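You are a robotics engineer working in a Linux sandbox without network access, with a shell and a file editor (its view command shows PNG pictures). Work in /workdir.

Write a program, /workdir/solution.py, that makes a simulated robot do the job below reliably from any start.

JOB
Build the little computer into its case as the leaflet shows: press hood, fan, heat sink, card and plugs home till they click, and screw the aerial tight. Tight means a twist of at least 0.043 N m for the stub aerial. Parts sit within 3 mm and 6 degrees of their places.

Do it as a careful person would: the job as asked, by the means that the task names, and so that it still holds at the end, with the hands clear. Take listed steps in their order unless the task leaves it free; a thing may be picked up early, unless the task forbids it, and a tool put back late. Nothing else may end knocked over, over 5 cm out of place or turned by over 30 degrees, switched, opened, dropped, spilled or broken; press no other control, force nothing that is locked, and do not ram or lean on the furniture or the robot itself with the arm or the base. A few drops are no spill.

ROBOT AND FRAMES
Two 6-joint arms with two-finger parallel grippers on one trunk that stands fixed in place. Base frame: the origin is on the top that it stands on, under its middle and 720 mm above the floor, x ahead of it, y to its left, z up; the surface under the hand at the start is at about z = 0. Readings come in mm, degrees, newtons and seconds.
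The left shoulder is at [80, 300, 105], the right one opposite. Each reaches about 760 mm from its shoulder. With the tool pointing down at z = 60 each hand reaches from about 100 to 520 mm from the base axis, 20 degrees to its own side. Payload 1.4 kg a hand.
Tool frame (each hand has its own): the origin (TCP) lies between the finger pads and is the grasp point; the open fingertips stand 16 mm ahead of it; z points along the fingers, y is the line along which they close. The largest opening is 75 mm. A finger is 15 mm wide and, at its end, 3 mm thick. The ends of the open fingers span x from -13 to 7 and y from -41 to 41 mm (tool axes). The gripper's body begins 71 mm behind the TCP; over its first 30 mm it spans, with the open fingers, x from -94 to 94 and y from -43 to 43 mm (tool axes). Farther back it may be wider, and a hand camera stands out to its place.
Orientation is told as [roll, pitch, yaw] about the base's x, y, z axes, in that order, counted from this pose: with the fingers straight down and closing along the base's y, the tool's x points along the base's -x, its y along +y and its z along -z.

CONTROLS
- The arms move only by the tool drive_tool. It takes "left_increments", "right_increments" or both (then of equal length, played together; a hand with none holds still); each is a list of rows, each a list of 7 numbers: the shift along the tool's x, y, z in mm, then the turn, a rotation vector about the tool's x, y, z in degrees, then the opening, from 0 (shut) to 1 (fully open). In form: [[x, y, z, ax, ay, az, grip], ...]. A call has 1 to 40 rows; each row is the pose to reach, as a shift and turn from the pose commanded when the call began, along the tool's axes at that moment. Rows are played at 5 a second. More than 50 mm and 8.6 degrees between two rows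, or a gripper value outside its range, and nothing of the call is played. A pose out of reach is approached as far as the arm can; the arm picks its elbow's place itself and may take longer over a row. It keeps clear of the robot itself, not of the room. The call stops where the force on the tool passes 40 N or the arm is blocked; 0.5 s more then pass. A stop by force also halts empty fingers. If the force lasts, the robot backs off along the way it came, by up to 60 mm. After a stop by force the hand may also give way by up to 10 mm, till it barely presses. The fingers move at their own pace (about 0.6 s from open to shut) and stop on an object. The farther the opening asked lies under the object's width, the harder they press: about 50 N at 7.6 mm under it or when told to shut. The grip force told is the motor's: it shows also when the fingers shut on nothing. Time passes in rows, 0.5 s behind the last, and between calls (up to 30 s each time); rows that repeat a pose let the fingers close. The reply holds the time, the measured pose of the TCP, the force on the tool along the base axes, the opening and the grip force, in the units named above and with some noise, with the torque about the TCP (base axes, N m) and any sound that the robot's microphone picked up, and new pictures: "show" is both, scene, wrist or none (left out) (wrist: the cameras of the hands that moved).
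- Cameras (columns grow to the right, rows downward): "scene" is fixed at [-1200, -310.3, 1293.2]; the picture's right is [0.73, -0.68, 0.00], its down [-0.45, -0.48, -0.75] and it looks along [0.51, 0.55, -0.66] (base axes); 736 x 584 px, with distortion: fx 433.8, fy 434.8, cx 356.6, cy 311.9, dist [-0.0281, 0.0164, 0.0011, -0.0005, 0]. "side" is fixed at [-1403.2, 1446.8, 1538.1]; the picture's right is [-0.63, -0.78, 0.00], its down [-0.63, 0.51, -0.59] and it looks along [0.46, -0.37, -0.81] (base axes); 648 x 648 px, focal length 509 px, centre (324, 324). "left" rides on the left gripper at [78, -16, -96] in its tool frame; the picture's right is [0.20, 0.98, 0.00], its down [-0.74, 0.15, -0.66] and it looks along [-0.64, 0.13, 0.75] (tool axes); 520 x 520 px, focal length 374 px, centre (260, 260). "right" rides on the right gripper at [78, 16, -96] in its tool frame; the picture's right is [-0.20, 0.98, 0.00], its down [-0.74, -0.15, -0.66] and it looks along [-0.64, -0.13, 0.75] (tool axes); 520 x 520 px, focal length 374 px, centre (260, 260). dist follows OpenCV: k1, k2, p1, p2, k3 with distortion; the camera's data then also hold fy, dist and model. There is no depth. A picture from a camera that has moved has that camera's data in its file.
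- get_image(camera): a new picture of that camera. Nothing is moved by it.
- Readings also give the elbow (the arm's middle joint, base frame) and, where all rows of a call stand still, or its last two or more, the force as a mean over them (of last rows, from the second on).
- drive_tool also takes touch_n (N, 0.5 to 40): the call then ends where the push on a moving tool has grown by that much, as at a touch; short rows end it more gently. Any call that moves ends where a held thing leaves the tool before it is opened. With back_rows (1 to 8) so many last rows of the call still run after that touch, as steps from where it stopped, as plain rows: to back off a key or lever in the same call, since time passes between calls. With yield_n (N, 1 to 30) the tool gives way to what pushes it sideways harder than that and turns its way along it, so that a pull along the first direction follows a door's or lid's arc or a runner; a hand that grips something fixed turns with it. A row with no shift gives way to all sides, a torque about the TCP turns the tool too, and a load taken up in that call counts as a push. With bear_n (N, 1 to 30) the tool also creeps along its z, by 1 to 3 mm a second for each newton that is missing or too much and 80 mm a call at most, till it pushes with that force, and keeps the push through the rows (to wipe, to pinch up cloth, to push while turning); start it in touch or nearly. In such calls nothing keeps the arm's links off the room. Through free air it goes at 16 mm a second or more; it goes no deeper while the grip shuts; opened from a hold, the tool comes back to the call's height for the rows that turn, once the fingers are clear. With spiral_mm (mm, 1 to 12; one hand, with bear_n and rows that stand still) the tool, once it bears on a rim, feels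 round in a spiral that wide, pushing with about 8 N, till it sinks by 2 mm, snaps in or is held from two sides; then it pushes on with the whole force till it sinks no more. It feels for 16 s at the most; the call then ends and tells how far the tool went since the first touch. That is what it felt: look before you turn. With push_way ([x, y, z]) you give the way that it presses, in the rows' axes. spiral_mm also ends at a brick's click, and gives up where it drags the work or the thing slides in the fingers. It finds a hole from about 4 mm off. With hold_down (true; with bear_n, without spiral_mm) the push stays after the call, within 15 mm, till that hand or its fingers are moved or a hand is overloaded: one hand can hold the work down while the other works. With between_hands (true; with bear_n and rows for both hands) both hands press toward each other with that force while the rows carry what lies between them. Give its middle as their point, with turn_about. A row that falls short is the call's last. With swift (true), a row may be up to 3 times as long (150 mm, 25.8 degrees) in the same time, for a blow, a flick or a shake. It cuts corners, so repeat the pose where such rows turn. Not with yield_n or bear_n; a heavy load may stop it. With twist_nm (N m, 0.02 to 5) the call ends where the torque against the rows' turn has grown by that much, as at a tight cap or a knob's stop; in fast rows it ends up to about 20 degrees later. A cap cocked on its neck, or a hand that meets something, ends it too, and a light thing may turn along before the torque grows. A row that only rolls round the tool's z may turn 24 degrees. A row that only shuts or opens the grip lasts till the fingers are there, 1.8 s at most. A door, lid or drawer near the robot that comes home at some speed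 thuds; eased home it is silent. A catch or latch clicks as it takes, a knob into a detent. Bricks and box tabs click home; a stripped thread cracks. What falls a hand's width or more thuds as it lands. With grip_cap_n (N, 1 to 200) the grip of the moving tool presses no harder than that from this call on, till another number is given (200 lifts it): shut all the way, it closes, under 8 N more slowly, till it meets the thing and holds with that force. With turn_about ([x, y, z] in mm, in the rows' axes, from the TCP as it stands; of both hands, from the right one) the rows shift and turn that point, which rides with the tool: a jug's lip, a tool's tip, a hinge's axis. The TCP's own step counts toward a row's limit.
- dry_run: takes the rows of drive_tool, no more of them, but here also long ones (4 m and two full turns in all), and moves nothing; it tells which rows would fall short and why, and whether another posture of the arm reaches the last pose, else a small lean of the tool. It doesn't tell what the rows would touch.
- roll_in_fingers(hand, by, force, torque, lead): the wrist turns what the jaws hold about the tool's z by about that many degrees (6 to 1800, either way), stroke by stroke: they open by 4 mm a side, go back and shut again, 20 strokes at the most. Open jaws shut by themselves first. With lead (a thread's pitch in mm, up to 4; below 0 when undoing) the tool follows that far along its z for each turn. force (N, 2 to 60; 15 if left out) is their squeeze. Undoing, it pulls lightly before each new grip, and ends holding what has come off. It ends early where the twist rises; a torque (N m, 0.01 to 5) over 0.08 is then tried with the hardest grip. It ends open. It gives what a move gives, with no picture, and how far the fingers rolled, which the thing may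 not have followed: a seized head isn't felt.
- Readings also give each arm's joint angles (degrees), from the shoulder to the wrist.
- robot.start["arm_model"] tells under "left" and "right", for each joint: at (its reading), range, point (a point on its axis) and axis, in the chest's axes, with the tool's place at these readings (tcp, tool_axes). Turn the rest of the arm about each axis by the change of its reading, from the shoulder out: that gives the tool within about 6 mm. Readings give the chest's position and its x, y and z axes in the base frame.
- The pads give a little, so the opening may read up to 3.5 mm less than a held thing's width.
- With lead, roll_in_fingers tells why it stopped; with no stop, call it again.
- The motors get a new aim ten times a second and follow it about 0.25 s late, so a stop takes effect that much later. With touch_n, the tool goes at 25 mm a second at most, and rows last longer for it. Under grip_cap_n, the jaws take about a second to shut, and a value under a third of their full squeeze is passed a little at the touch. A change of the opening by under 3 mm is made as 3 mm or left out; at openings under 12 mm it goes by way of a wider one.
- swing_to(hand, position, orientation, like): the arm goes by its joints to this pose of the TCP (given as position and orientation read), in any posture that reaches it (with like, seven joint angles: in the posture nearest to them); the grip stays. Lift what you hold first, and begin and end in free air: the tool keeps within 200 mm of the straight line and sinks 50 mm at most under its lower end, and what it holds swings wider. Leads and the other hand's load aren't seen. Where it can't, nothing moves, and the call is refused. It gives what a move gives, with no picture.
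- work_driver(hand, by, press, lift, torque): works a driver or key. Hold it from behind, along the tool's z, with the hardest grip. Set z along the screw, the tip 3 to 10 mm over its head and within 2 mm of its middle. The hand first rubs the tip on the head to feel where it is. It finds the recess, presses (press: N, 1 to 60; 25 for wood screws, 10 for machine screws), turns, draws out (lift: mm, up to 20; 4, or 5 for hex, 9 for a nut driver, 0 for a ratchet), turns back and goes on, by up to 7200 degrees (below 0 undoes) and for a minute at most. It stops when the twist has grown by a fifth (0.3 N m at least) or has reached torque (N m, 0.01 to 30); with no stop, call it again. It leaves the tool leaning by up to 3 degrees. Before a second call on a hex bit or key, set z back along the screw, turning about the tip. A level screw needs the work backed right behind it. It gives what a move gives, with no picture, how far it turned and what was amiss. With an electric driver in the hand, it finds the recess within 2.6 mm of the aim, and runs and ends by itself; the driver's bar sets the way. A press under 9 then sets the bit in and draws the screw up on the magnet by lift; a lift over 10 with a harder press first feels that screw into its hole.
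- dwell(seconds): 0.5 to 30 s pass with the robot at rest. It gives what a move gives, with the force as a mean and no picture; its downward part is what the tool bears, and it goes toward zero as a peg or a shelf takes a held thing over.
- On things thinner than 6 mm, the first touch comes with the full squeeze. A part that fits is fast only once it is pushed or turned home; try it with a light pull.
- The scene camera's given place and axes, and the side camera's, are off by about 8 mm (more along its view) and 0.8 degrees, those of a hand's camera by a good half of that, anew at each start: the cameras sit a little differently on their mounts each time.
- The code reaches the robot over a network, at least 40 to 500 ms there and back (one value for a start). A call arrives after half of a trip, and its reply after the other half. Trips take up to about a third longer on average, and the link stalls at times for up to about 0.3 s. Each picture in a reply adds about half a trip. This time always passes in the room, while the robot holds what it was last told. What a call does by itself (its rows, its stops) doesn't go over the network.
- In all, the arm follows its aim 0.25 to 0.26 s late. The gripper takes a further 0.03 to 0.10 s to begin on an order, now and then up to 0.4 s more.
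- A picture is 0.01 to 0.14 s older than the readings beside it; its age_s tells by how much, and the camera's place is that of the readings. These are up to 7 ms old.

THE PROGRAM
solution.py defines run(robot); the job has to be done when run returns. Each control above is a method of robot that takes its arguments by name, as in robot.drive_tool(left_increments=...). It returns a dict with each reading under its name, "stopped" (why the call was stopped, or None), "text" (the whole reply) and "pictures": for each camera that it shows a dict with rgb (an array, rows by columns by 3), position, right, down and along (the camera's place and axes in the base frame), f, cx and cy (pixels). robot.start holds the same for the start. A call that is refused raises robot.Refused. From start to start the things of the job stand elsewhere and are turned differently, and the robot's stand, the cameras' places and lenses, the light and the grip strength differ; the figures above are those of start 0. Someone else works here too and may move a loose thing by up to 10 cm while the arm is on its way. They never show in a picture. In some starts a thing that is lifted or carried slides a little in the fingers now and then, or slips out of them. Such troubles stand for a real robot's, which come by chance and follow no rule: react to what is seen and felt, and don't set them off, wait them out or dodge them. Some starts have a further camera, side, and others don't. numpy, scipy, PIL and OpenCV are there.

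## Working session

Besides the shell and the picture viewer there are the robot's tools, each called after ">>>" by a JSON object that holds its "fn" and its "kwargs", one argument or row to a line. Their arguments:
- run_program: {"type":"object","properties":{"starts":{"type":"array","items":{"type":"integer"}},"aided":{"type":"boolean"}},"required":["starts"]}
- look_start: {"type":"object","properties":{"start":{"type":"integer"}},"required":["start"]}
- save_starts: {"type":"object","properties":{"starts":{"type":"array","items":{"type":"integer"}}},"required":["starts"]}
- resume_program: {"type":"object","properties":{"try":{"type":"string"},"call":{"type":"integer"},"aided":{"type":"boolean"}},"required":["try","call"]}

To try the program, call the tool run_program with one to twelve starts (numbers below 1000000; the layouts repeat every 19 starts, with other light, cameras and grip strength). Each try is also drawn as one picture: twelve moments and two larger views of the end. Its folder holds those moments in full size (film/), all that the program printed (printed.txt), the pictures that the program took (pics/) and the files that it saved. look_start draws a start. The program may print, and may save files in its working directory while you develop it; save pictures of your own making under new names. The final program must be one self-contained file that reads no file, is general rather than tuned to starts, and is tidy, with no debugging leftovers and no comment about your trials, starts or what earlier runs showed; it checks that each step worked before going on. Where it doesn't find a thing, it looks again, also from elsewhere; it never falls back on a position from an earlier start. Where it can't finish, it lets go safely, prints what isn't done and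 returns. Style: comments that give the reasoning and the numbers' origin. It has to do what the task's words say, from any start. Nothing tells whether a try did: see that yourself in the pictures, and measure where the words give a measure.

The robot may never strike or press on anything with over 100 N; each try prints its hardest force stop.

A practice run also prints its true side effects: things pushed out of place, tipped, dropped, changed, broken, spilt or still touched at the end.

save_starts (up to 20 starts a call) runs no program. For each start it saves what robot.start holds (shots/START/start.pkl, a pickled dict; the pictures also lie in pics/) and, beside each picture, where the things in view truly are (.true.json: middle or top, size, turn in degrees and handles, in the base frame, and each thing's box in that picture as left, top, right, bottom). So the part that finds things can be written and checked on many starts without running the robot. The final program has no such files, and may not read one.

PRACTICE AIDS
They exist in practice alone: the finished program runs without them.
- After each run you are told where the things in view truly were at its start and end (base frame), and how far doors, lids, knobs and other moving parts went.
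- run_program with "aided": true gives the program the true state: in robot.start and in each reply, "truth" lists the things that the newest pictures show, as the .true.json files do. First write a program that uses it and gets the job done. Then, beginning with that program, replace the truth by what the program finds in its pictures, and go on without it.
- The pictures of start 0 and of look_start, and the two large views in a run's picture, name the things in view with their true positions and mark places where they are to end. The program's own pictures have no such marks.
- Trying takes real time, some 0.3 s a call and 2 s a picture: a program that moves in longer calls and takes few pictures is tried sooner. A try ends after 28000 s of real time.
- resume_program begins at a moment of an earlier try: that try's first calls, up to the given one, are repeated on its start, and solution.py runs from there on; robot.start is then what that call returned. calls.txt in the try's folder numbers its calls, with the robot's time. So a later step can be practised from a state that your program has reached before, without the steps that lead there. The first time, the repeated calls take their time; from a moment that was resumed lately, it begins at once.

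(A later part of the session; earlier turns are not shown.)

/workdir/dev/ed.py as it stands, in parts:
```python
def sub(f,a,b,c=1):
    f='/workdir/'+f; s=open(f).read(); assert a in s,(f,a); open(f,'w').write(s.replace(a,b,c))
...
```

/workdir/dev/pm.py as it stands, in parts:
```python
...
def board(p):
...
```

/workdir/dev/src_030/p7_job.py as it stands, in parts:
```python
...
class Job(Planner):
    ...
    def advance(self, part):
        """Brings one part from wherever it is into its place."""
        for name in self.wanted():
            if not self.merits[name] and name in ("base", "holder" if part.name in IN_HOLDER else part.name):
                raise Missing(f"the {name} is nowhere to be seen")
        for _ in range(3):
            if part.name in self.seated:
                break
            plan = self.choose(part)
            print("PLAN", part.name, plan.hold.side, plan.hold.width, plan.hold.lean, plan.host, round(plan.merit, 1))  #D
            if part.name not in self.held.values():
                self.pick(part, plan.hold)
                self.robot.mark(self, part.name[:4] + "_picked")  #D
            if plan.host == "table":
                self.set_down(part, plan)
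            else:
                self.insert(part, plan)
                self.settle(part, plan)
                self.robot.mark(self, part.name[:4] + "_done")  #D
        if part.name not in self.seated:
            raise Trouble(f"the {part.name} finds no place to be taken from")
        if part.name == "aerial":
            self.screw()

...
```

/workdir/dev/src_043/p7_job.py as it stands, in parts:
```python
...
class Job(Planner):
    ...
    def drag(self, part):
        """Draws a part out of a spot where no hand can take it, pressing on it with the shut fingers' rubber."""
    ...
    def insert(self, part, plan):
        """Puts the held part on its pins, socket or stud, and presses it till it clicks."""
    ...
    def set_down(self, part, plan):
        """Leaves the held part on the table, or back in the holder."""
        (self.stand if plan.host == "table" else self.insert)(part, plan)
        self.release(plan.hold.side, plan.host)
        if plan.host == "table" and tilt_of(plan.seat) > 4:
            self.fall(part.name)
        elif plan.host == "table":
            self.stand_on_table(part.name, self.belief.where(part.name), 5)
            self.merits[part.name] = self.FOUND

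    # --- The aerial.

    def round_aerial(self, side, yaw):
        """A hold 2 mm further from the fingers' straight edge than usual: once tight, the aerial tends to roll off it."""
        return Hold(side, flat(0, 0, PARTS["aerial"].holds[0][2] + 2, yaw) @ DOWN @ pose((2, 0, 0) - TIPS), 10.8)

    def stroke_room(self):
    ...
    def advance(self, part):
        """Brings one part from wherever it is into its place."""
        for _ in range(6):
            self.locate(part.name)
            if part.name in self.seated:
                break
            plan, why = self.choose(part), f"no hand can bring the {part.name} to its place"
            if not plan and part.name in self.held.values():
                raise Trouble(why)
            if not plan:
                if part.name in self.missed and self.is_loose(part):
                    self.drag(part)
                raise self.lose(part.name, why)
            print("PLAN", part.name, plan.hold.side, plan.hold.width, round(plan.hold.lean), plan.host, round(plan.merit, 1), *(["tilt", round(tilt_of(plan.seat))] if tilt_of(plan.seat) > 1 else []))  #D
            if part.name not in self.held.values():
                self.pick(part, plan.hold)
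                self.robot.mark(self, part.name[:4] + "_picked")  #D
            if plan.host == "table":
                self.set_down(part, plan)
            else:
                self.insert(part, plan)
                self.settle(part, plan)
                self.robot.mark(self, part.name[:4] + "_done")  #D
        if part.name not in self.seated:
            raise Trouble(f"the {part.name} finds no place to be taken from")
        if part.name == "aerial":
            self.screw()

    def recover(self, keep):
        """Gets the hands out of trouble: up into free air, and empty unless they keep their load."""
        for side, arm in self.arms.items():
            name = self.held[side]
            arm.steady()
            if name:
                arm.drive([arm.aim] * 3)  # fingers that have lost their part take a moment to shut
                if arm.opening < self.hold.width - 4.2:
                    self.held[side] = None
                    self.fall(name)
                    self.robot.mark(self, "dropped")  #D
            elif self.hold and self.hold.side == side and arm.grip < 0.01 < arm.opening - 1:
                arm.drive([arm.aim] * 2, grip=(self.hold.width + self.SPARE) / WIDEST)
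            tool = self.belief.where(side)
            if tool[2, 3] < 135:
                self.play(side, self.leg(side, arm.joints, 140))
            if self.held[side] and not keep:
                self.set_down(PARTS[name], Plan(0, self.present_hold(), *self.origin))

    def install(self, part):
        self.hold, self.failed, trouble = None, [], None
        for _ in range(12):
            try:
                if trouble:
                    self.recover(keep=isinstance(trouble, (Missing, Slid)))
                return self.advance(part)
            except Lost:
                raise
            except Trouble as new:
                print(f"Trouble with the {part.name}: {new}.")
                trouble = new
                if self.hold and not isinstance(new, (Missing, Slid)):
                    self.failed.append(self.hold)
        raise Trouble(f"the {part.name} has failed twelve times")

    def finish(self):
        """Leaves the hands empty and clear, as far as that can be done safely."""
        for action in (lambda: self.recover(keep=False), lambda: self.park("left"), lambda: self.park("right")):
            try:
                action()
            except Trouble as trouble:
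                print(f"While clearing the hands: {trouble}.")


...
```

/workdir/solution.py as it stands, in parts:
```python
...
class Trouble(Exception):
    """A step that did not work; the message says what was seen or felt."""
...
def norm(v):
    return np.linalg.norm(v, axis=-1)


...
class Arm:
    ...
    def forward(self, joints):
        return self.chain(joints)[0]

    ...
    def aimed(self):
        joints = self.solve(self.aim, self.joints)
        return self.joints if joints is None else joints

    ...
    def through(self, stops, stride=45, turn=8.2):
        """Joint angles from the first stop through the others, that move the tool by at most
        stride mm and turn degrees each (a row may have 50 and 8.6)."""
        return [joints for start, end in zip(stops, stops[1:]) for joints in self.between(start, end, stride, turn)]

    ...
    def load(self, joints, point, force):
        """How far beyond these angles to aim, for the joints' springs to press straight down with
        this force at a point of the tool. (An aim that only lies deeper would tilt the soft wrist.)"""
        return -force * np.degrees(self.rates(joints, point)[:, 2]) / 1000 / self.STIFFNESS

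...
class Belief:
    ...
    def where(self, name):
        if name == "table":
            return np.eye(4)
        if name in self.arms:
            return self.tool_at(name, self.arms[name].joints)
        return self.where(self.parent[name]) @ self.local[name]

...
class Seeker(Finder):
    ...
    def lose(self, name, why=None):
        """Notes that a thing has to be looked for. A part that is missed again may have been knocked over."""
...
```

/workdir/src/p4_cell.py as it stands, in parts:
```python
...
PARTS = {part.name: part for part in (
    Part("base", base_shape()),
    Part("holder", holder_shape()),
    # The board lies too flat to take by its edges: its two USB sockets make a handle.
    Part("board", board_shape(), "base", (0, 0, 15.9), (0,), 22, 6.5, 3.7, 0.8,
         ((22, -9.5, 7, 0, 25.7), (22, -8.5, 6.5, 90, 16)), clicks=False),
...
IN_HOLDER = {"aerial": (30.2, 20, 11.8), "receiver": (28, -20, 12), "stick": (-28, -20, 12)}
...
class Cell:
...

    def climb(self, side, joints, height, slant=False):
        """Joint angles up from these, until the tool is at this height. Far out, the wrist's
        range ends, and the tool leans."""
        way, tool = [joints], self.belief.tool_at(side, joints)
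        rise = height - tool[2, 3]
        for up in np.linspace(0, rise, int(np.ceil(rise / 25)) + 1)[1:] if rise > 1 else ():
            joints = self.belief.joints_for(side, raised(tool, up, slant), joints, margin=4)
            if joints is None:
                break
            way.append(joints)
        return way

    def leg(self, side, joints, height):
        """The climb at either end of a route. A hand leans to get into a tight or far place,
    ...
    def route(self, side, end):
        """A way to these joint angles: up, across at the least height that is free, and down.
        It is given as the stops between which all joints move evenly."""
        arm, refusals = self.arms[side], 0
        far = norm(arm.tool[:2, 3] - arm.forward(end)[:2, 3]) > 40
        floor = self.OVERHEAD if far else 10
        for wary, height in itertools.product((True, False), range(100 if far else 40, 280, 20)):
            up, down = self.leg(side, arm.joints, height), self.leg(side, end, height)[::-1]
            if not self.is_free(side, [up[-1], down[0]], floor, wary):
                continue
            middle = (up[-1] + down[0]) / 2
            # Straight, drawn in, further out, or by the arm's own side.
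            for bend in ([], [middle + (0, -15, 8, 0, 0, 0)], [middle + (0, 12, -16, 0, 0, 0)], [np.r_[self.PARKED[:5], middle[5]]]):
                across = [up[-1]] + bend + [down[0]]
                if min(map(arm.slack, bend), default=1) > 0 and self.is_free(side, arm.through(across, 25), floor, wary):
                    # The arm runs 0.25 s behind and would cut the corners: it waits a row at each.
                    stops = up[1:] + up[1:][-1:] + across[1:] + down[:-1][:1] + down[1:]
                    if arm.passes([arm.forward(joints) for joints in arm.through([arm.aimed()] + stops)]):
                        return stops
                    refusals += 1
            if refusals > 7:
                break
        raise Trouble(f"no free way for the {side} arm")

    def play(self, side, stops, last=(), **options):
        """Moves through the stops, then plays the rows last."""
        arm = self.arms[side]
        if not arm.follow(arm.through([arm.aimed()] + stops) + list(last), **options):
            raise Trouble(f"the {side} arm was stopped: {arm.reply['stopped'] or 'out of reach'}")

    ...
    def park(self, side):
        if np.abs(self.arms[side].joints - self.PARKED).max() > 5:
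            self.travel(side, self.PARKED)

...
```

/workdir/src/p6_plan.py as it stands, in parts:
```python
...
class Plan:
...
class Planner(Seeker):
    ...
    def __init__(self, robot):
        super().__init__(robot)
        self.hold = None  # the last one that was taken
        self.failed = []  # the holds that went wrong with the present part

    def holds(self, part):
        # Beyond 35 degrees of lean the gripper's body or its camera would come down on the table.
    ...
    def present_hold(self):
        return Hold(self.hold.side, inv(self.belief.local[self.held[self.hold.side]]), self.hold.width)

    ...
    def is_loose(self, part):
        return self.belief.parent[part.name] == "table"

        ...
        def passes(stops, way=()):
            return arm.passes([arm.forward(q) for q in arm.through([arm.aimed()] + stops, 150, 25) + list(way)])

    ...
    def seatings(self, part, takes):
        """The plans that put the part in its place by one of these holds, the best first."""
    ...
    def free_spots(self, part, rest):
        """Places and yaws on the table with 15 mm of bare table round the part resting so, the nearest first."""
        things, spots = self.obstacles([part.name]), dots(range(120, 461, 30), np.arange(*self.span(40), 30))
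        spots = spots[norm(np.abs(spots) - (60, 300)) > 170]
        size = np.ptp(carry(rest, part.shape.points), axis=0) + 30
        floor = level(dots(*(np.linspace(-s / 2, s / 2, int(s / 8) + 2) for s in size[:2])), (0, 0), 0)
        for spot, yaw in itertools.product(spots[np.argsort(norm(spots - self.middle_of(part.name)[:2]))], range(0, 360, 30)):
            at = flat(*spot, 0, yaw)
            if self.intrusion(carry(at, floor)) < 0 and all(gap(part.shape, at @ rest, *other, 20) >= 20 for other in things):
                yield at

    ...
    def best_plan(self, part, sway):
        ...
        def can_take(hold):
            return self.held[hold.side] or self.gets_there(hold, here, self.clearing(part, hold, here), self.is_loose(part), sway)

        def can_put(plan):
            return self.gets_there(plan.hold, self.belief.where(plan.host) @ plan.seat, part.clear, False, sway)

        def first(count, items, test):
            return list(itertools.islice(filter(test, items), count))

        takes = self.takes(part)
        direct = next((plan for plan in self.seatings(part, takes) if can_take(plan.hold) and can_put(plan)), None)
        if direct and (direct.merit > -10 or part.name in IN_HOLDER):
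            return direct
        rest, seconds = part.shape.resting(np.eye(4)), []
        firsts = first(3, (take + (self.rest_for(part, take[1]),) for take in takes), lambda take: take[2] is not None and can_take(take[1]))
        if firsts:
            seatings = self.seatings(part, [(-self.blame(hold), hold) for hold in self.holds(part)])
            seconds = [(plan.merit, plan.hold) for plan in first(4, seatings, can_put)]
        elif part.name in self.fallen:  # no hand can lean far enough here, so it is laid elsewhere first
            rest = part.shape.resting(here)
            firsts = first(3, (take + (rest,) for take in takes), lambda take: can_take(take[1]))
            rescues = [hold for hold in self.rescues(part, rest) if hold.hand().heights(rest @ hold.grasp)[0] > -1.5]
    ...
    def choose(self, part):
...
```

View /tmp/a.png

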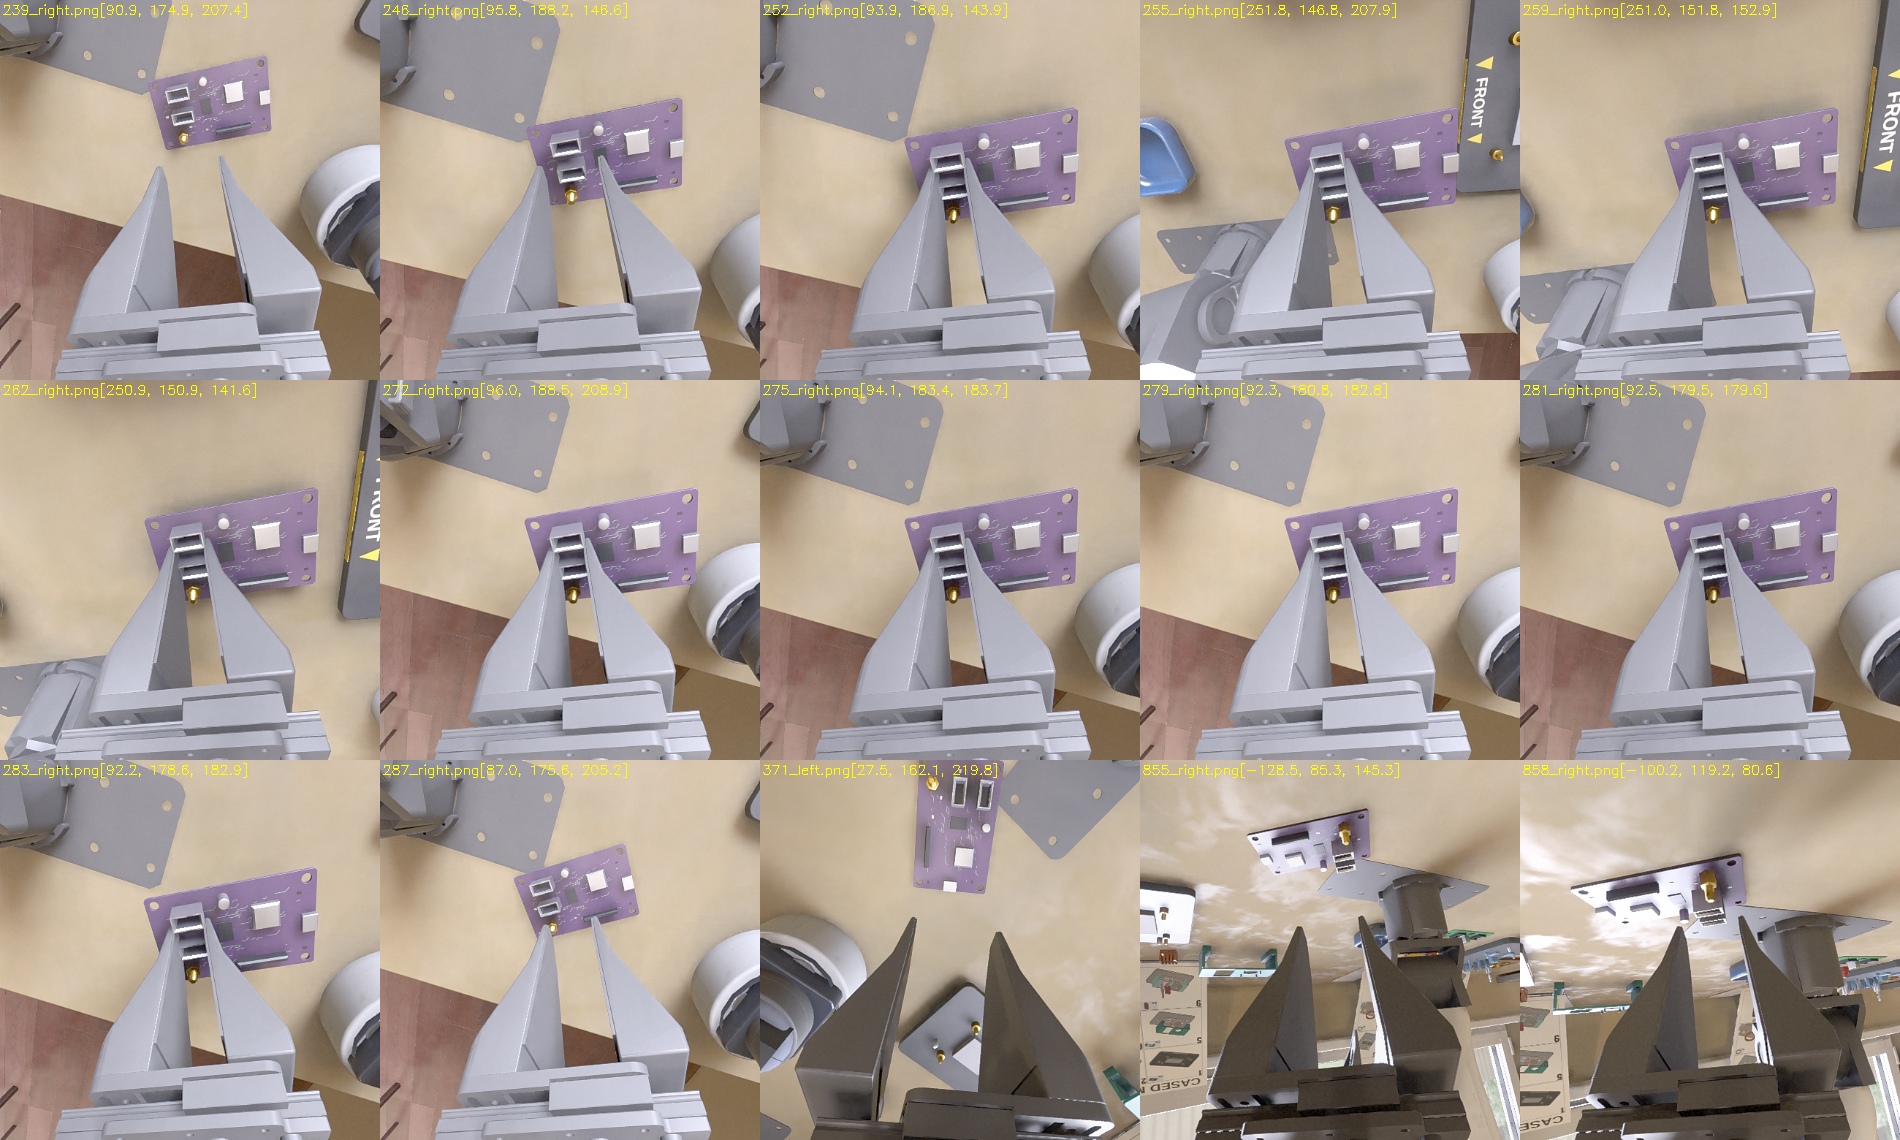

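```bash
cd /workdir; cat dev/hooks.py; cat dev/probe5.py; sed -n 120,189p src/p5z_seek.py
```

```text
"""Development hooks: logs, overlays, truth-based finding."""
import sys,os,time,pickle; sys.path.insert(0,'/workdir/dev')
import main
from viz import *
from rec import Rec
REAL=sys.stdout
def quiet(): sys.stdout=open('verbose.txt','w',buffering=1)
def say(*a,**k): print(*a); print(*a,file=REAL,flush=True,**k)
TRUE={'base':'case base','holder':'plug holder','board':'computer board','heat sink':'heat sink','card':'servo card','hood':'case hood','fan':'cooling fan','aerial':'stub aerial','receiver':'trackball receiver','stick':'memory stick'}
def extra(r): return [l for l in r['text'].split('\n') if not l.startswith(('left_','right_','chest','time','head','stops so far')) and 'joints allow' not in l and 'mean force' not in l]
def truth_of(r,name):
    for t in r.get('truth') or []:
        if t['name']==TRUE[name]: return t
class Log(Rec):
    def __getattr__(s,n):
        fn=Rec.__getattr__(s,n)
        def call(**kw):
            r=fn(**kw); s.last=r if 'time_s' in r else s.__dict__.get('last',r); s.dry=r['text'] if n=='dry_run' else s.__dict__.get('dry'); e=extra(r) if 'text' in r else []
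            if (e and n not in('get_image','dry_run')) or r.get('stopped'): print(f'   [{s.n} {n} t={r.get("time_s")}]',r.get('stopped'),e,flush=True)
            return r
        return call
def install(job):
    os.makedirs('ov',exist_ok=True)
    cls=type(job); see0=cls.see; look0=cls.look
    def see(self,side,picture,name,*a,**k):
        t=time.process_time(); before=self.belief.local[name]
        ok=see0(self,side,picture,name,*a,**k); _,fit,others,at=self.last
        print(f'   see {self.robot.n} {name} {fit.score:.2f} px {fit.pixels:.0f} innov',diff(at,fit.at) if fit.score else None,'own',diff(before,self.belief.local[name]),f'{time.process_time()-t:.2f}s',{True:'',False:'FAIL',None:'HIDDEN'}[ok],flush=True)
        self._items.append((PARTS[name].shape,fit.at if fit.score else at,others)); self._txt+=f'\n{name} {fit.score:.2f}'; self._pic=picture
        self.robot.note('fit',name=name,side=side,at=fit.at,score=fit.score,info=fit.info,joints=self.arms[side].joints,world=self.belief.where(name))
        return ok
    def look(self,side,*names,**k):
        self._items=[]; self._txt=f'{self.robot.n}'
        out=look0(self,side,*names,**k)
        if self._items: cv2.imwrite(f'ov/{self.robot.n:03d}.jpg',draw(self._pic,self._items,size=760,text=self._txt,pad=25),[1,92])
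        return out
    cls.see=see; cls.look=look; job._items=[]; job._txt=''
def save(job,tag):
    rob=job.robot; job.robot=None
    rep={}
    for h,a in job.arms.items(): a.robot=None; rep[h]=a.reply; a.reply=None
    st={k:v for k,v in job.__dict__.items() if k not in('last','_items','_pic')}
    pickle.dump(st,open(f'state_{rob.n:03d}_{tag}.pkl','wb'))
    job.robot=rob
    for h,a in job.arms.items(): a.robot=rob; a.reply=rep[h]
    print('STATE',rob.n,tag,'t',rob.last.get('time_s'),'cpu',round(time.process_time(),1),flush=True)
def restore(robot,path):
    job=Job.__new__(Job); job.__dict__.update(pickle.load(open(path,'rb'))); job.robot=robot
    job.__dict__.setdefault('missed',set()); job.fallen=job.fallen if isinstance(job.fallen,dict) else dict.fromkeys(job.fallen,True)
    robot.n=int(os.path.basename(path).split('_')[1])
    for a in job.arms.values():
        a.robot=robot; a.reply=dict(robot.start); a.reply['pictures']={}
    robot.last=robot.start
    return job
class Stop(Exception): pass
STOP_AT=()
def mark(self,job,tag):
    save(job,tag)
    if tag in STOP_AT: raise Stop
Log.mark=mark
def spotted(self,search,fit):
    print('  spot',self.n,[(round(search.evidence(f),1),round(f.score,2),carry(search.eye@f.at,search.shape.middle).round().tolist(),round(tilt_of(search.eye@f.at))) for f in search.fits[:2]],flush=True)
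    cv2.imwrite(f'ov/{self.n:03d}.jpg',draw(search.picture,[(search.shape,fit.at,search.others)] if fit.score else [],scale=1.5,box=(0,0,520,520),text=f'{self.n} {search.evidence(fit):.1f}'),[1,88])
Log.spotted=spotted
def truth(self,name):
    t=truth_of(self.last,name); return t and (t['centre'],t['tilt'])
Log.truth=truth
def summary():
    L=open('verbose.txt').read().split('\n')
    n=lambda k: sum(l.lstrip().startswith(k) for l in L)
    out=[l[:150] for l in L if l.startswith(('Trouble','Giving','While','Not done','Done'))]
    print('plans',*[(lambda w:w[-5][0]+w[-1])(l.split(' tilt')[0].split())+('T' if 'table' in l else '') for l in L if l.startswith('PLAN')],'| retry',*[l[6:10] for l in L if l.startswith('RETRY')],'| wide',*[l.split()[1][:4] for l in L if l.lstrip().startswith('WIDE')],'|',*out,file=REAL)
def dev_run(robot):
    quiet(); robot=Log(robot)
    job0=main.Job.__init__
    def init(self,r): job0(self,r); install(self)
    main.Job.__init__=init
    try: main.run(robot)
    except Stop: print('Giving up: stopped for development')
    finally:
        print('END',robot.n,robot.last.get('time_s'),time.process_time(),flush=True); summary()
"""The whole job, with the fingers opened in mid-carry once for each of the chosen parts."""
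import sys,time,random; sys.path.insert(0,'/workdir/dev')
from hooks import *
NAMES=open('/workdir/dev/drop_names.txt').read().strip().split(',')
def run(robot):
    quiet(); robot=Log(robot); job=Job(robot); install(job); job.begin(); b=job.belief
    todo=set(NAMES); follow0=Arm.follow
    def follow(arm,way,exact=False,**o):
        name=job.held[arm.side]
        if name in todo and len(way)>=8 and not exact and norm(arm.forward(way[-1])[:2,3]-arm.tool[:2,3])>40:
            todo.discard(name); k=random.randint(2,min(len(way)-2,14))
            rows=arm.rows([arm.forward(j) for j in way[:k+3]]); key=arm.side+'_increments'
            for r in rows[key][k:]: r[6]=(job.hold.width+4)/75
            arm.read(robot.drive_tool(**rows)); arm.grip=0; arm.steady(); arm.drive([arm.aim]*3,grip=0)
            print('DROP',name,b.tool_at(arm.side,way[k])[:3,3].round())
            raise Trouble('dropped on purpose')
        return follow0(arm,way,exact,**o)
    Arm.follow=follow; out=[]
    for part in [p for p in PARTS.values() if p.host]:
        n0=robot.n
        try: job.install(part); out.append(f'{part.name[:4]} ok {robot.n-n0}')
        except Trouble as e:
            print('Giving up:',e); out.append(f'{part.name[:4]} FAIL {robot.n-n0}'); job.finish()
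            if part.name=='board' or any(job.held.values()): break
        if part.name=='hood' and 'hood' not in job.seated: break
    job.finish(); print('END',robot.n,robot.last.get('time_s'),time.process_time(),flush=True); say(*out,sep=' | ')
    def peer(self, point, turn):
        """Brings a hand to look at a point, turned so far from the way its arm points. Returns which, or None."""
        outward = {side: point[:2] - arm.points[0, :2] for side, arm in self.arms.items()}
        for side, height, lean in itertools.product(sorted(outward, key=lambda side: norm(outward[side])), (110, 160), (0, 15, 30, -15, 45)):
            bearing = np.degrees(np.arctan2(*outward[side][::-1]))
            try:
                joints = self.reach(side, flat(*point[:2], 0, bearing) @ pose(turn=(0, -lean, 0)) @ flat(z=height, yaw=turn) @ DOWN, 2, 3)
                if joints[1] < -35 or not self.is_free(side, [joints], 40, True):  # folded further back, the arm is cramped
                    continue
                self.park(OTHER[side])
                stops = self.route(side, joints)
            except Trouble:
                continue
            self.play(side, stops, [joints] * 2, grip=1, show="wrist")
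            return side
        return None

    def examine(self, name, point, turn):
        """Searches a view of this point, and any sign of the part from two more sides: one view may
        mistake its ends. Returns the pose that all views bear out best, after the sum of their evidence."""
        searches, guesses = [], []
        for aside in (turn, 65, -65):
            side = self.peer(point, aside)
            if side:
                search = Search(self.picture(side), self.belief.where(side + " eye"), PARTS[name], self.hiders(side, name))
                fit = search.best()
                self.robot.spotted(search, fit)  #D
                searches.append(search)
                if search.evidence(fit) > self.SIGN:
                    guesses.append(search.eye @ fit.at)
            if not guesses:
                return 0.0, None
            point = carry(guesses[0], PARTS[name].shape.middle)
        sums = [sum(search.evidence(search.near(inv(search.eye) @ at, 4, 4)) for search in searches) * 3 / max(len(searches), 2) for at in guesses]
        print("  examined", np.round(sums, 1), [(carry(at, PARTS[name].shape.middle).round(), round(tilt_of(at))) for at in guesses])  #D
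        return max(sums), guesses[np.argmax(sums)]

    def seek(self, name, turn):
        """Looks for a part from close by, in rings round its last place; a fall takes it up to 250 mm."""
        last, (right, left), best = self.middle_of(name)[:2], self.span(100), (0.0, None)
        rings = np.clip(last + np.r_[circle(220, 6, turn), circle(440, 12, turn)], (100, right), (480, left))
        for i, point in enumerate([last, *rings]):
            best = max(best, self.examine(name, point, turn), key=lambda found: found[0])
            # Clear evidence ends the search at once; weaker must stay the best for a while.
            if best[0] > max(10.5 - 0.4 * i, 3.2 * self.SIGN):
                break
        else:
            return
        self.lay(name, best[1])
        for aside in (65, -65):
            side = self.peer(self.middle_of(name), aside)
            if side:
                self.look(side, name)
        self.merits[name], at = self.FOUND, self.belief.where(name)
        print("FOUND", name, self.middle_of(name).round(), round(tilt_of(at)), PARTS[name].shape.heights(at)[0].round(1), self.robot.truth(name))  #D
        if tilt_of(at) < 4 and not self.fallen[name]:
            self.stand_on_table(name, at, 5)

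    def locate(self, name):
        """Looks for the part and the base while one of them is missing: by turns all over the
        table and round the part's last place. A fallen part is most likely there."""
        for attempt in range(6):
            missing = [thing for thing in ("base", self.root(name)) if not self.merits[thing] and thing not in self.held.values()]
            if not missing:
                return
            if attempt == 5:
                raise Lost(f"the {missing[0]} is nowhere to be seen")
            if missing == [name] and name in self.known() and (name not in PATTERNS or (name in self.fallen) != attempt % 2):
                self.seek(name, (0, 30, -30)[attempt % 3])
            else:
```

```bash
cd /workdir/dev; cat > _e.py <<'E'
from ed import *
sub('src/p4_cell.py','''    def climb(self, side, joints, height, slant=False):
''','''    def is_open(self, side, stops):
        """Whether the robot itself leaves the arm room to move through these stops."""
        arm = self.arms[side]
        return arm.passes([arm.forward(joints) for joints in arm.through([arm.aimed()] + stops)])

    def climb(self, side, joints, height, slant=False):
''',1)
sub('src/p4_cell.py','''                    if arm.passes([arm.forward(joints) for joints in arm.through([arm.aimed()] + stops)]):
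''','''                    if self.is_open(side, stops):
''',1)
sub('src/p6_plan.py','''        self.failed = []  # the holds that went wrong with the present part
''','''        self.failed = []  # the holds that went wrong with the present part
        self.shunned = []  # and the spots where it could not be set down
''',1)
sub('src/p6_plan.py','''        spots = spots[norm(np.abs(spots) - (60, 300)) > 170]
''','''        spots = spots[norm(np.abs(spots) - (60, 300)) > 170]
        for spot in self.shunned:
            spots = spots[norm(spots - spot) > 50]
''',1)
sub('src/p6_plan.py','''        takes = self.takes(part)
        direct = next((plan for plan in self.seatings(part, takes) if can_take(plan.hold) and can_put(plan)), None)
        if direct and (direct.merit > -10 or part.name in IN_HOLDER):
            return direct
''','''        # A part in a hold that has gone wrong is taken anew; if it is too slim to stand safely, from where it was.
        takes, spent = self.takes(part), part.name in self.held.values() and self.hold in self.failed
        direct = next((plan for plan in self.seatings(part, takes) if not spent and can_take(plan.hold) and can_put(plan)), None)
        if part.name in IN_HOLDER and (direct or spent) or direct and direct.merit > -10:
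            return direct
''',1)
sub('src/p7_job.py','''            self.merits[part.name] = self.FOUND

''','''            self.merits[part.name] = self.FOUND

    def put_back(self):
        """Leaves whatever is held where it was taken from."""
        for name in filter(None, self.held.values()):
            self.set_down(PARTS[name], Plan(0, self.present_hold(), *self.origin))

''',1)
sub('src/p7_job.py','''            plan, why = self.choose(part), f"no hand can bring the {part.name} to its place"
            if not plan and part.name in self.held.values():
                raise Trouble(why)
            if not plan:
                if part.name in self.missed and self.is_loose(part):
                    self.drag(part)
                raise self.lose(part.name, why)
''','''            plan = self.choose(part)
            if not plan and part.name in self.held.values():
                self.put_back()
                continue
            if not plan:
                if part.name in self.missed and self.is_loose(part):
                    self.drag(part)
                raise self.lose(part.name, f"no hand can bring the {part.name} to its place")
''',1)
sub('src/p7_job.py','''            if plan.host == "table":
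                self.set_down(part, plan)
            else:
''','''            if plan.host == "table":
                self.shunned.append(plan.seat[:2, 3])  # and so it stays, if trouble comes between
                self.set_down(part, plan)
                self.shunned.pop()
            else:
''',1)
sub('src/p7_job.py','''    def recover(self, keep):
        """Gets the hands out of trouble: up into free air, and empty unless they keep their load."""
''','''    def recover(self):
        """Gets the hands out of trouble, and up into free air. Where the robot itself is in the way
        of that, the next route will lead round it."""
''',1)
sub('src/p7_job.py','''            tool = self.belief.where(side)
            if tool[2, 3] < 135:
                self.play(side, self.leg(side, arm.joints, 140))
            if self.held[side] and not keep:
                self.set_down(PARTS[name], Plan(0, self.present_hold(), *self.origin))
''','''            up = self.leg(side, arm.joints, 140)
            if self.belief.where(side)[2, 3] < 135 and self.is_open(side, up):
                self.play(side, up)
''',1)
sub('src/p7_job.py','''        self.hold, self.failed, trouble = None, [], None
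        for _ in range(12):
            try:
                if trouble:
                    self.recover(keep=isinstance(trouble, (Missing, Slid)))
                return self.advance(part)
            except Lost:
                raise
            except Trouble as new:
                print(f"Trouble with the {part.name}: {new}.")
                trouble = new
                if self.hold and not isinstance(new, (Missing, Slid)):
''','''        self.hold, self.failed, self.shunned = None, [], []
        for attempt in range(12):
            try:
                if attempt:
                    self.recover()
                return self.advance(part)
            except Lost:
                raise
            except Trouble as trouble:
                print(f"Trouble with the {part.name}: {trouble}.")
                if self.hold and not isinstance(trouble, (Missing, Slid)):
''',1)
sub('src/p7_job.py','''(lambda: self.recover(keep=False), lambda: self.park("left"), lambda: self.park("right"))''','''(self.recover, self.put_back, lambda: self.park("left"), lambda: self.park("right"))''',1)
E
python _e.py && python build.py dev; cat > probe7.py <<'E'
"""The job up to the board."""
import sys; sys.path.insert(0,'/workdir/dev')
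import hooks
hooks.STOP_AT=('boar_done',)
run=hooks.dev_run
E
printf "import sys; sys.path.insert(0,'/workdir/dev')\nfrom probe7 import run\n" > ../solution.py; grep -n "recover(" *.py | head; python -c "print([12+19*k for k in range(18,30)])"
```

```text
_e.py:67:sub('src/p7_job.py','''    def recover(self, keep):
_e.py:69:''','''    def recover(self):
_e.py:86:                    self.recover(keep=isinstance(trouble, (Missing, Slid)))
_e.py:98:                    self.recover()
_e.py:106:sub('src/p7_job.py','''(lambda: self.recover(keep=False), lambda: self.park("left"), lambda: self.park("right"))''','''(self.recover, self.put_back, lambda: self.park("left"), lambda: self.park("right"))''',1)
final_043.py:2203:    def recover(self, keep):
final_043.py:2226:                    self.recover(keep=isinstance(trouble, (Missing, Slid)))
final_043.py:2239:        for action in (lambda: self.recover(keep=False), lambda: self.park("left"), lambda: self.park("right")):
main.py:2254:    def recover(self):
main.py:2277:                    self.recover()
[354, 373, 392, 411, 430, 449, 468, 487, 506, 525, 544, 563]
```

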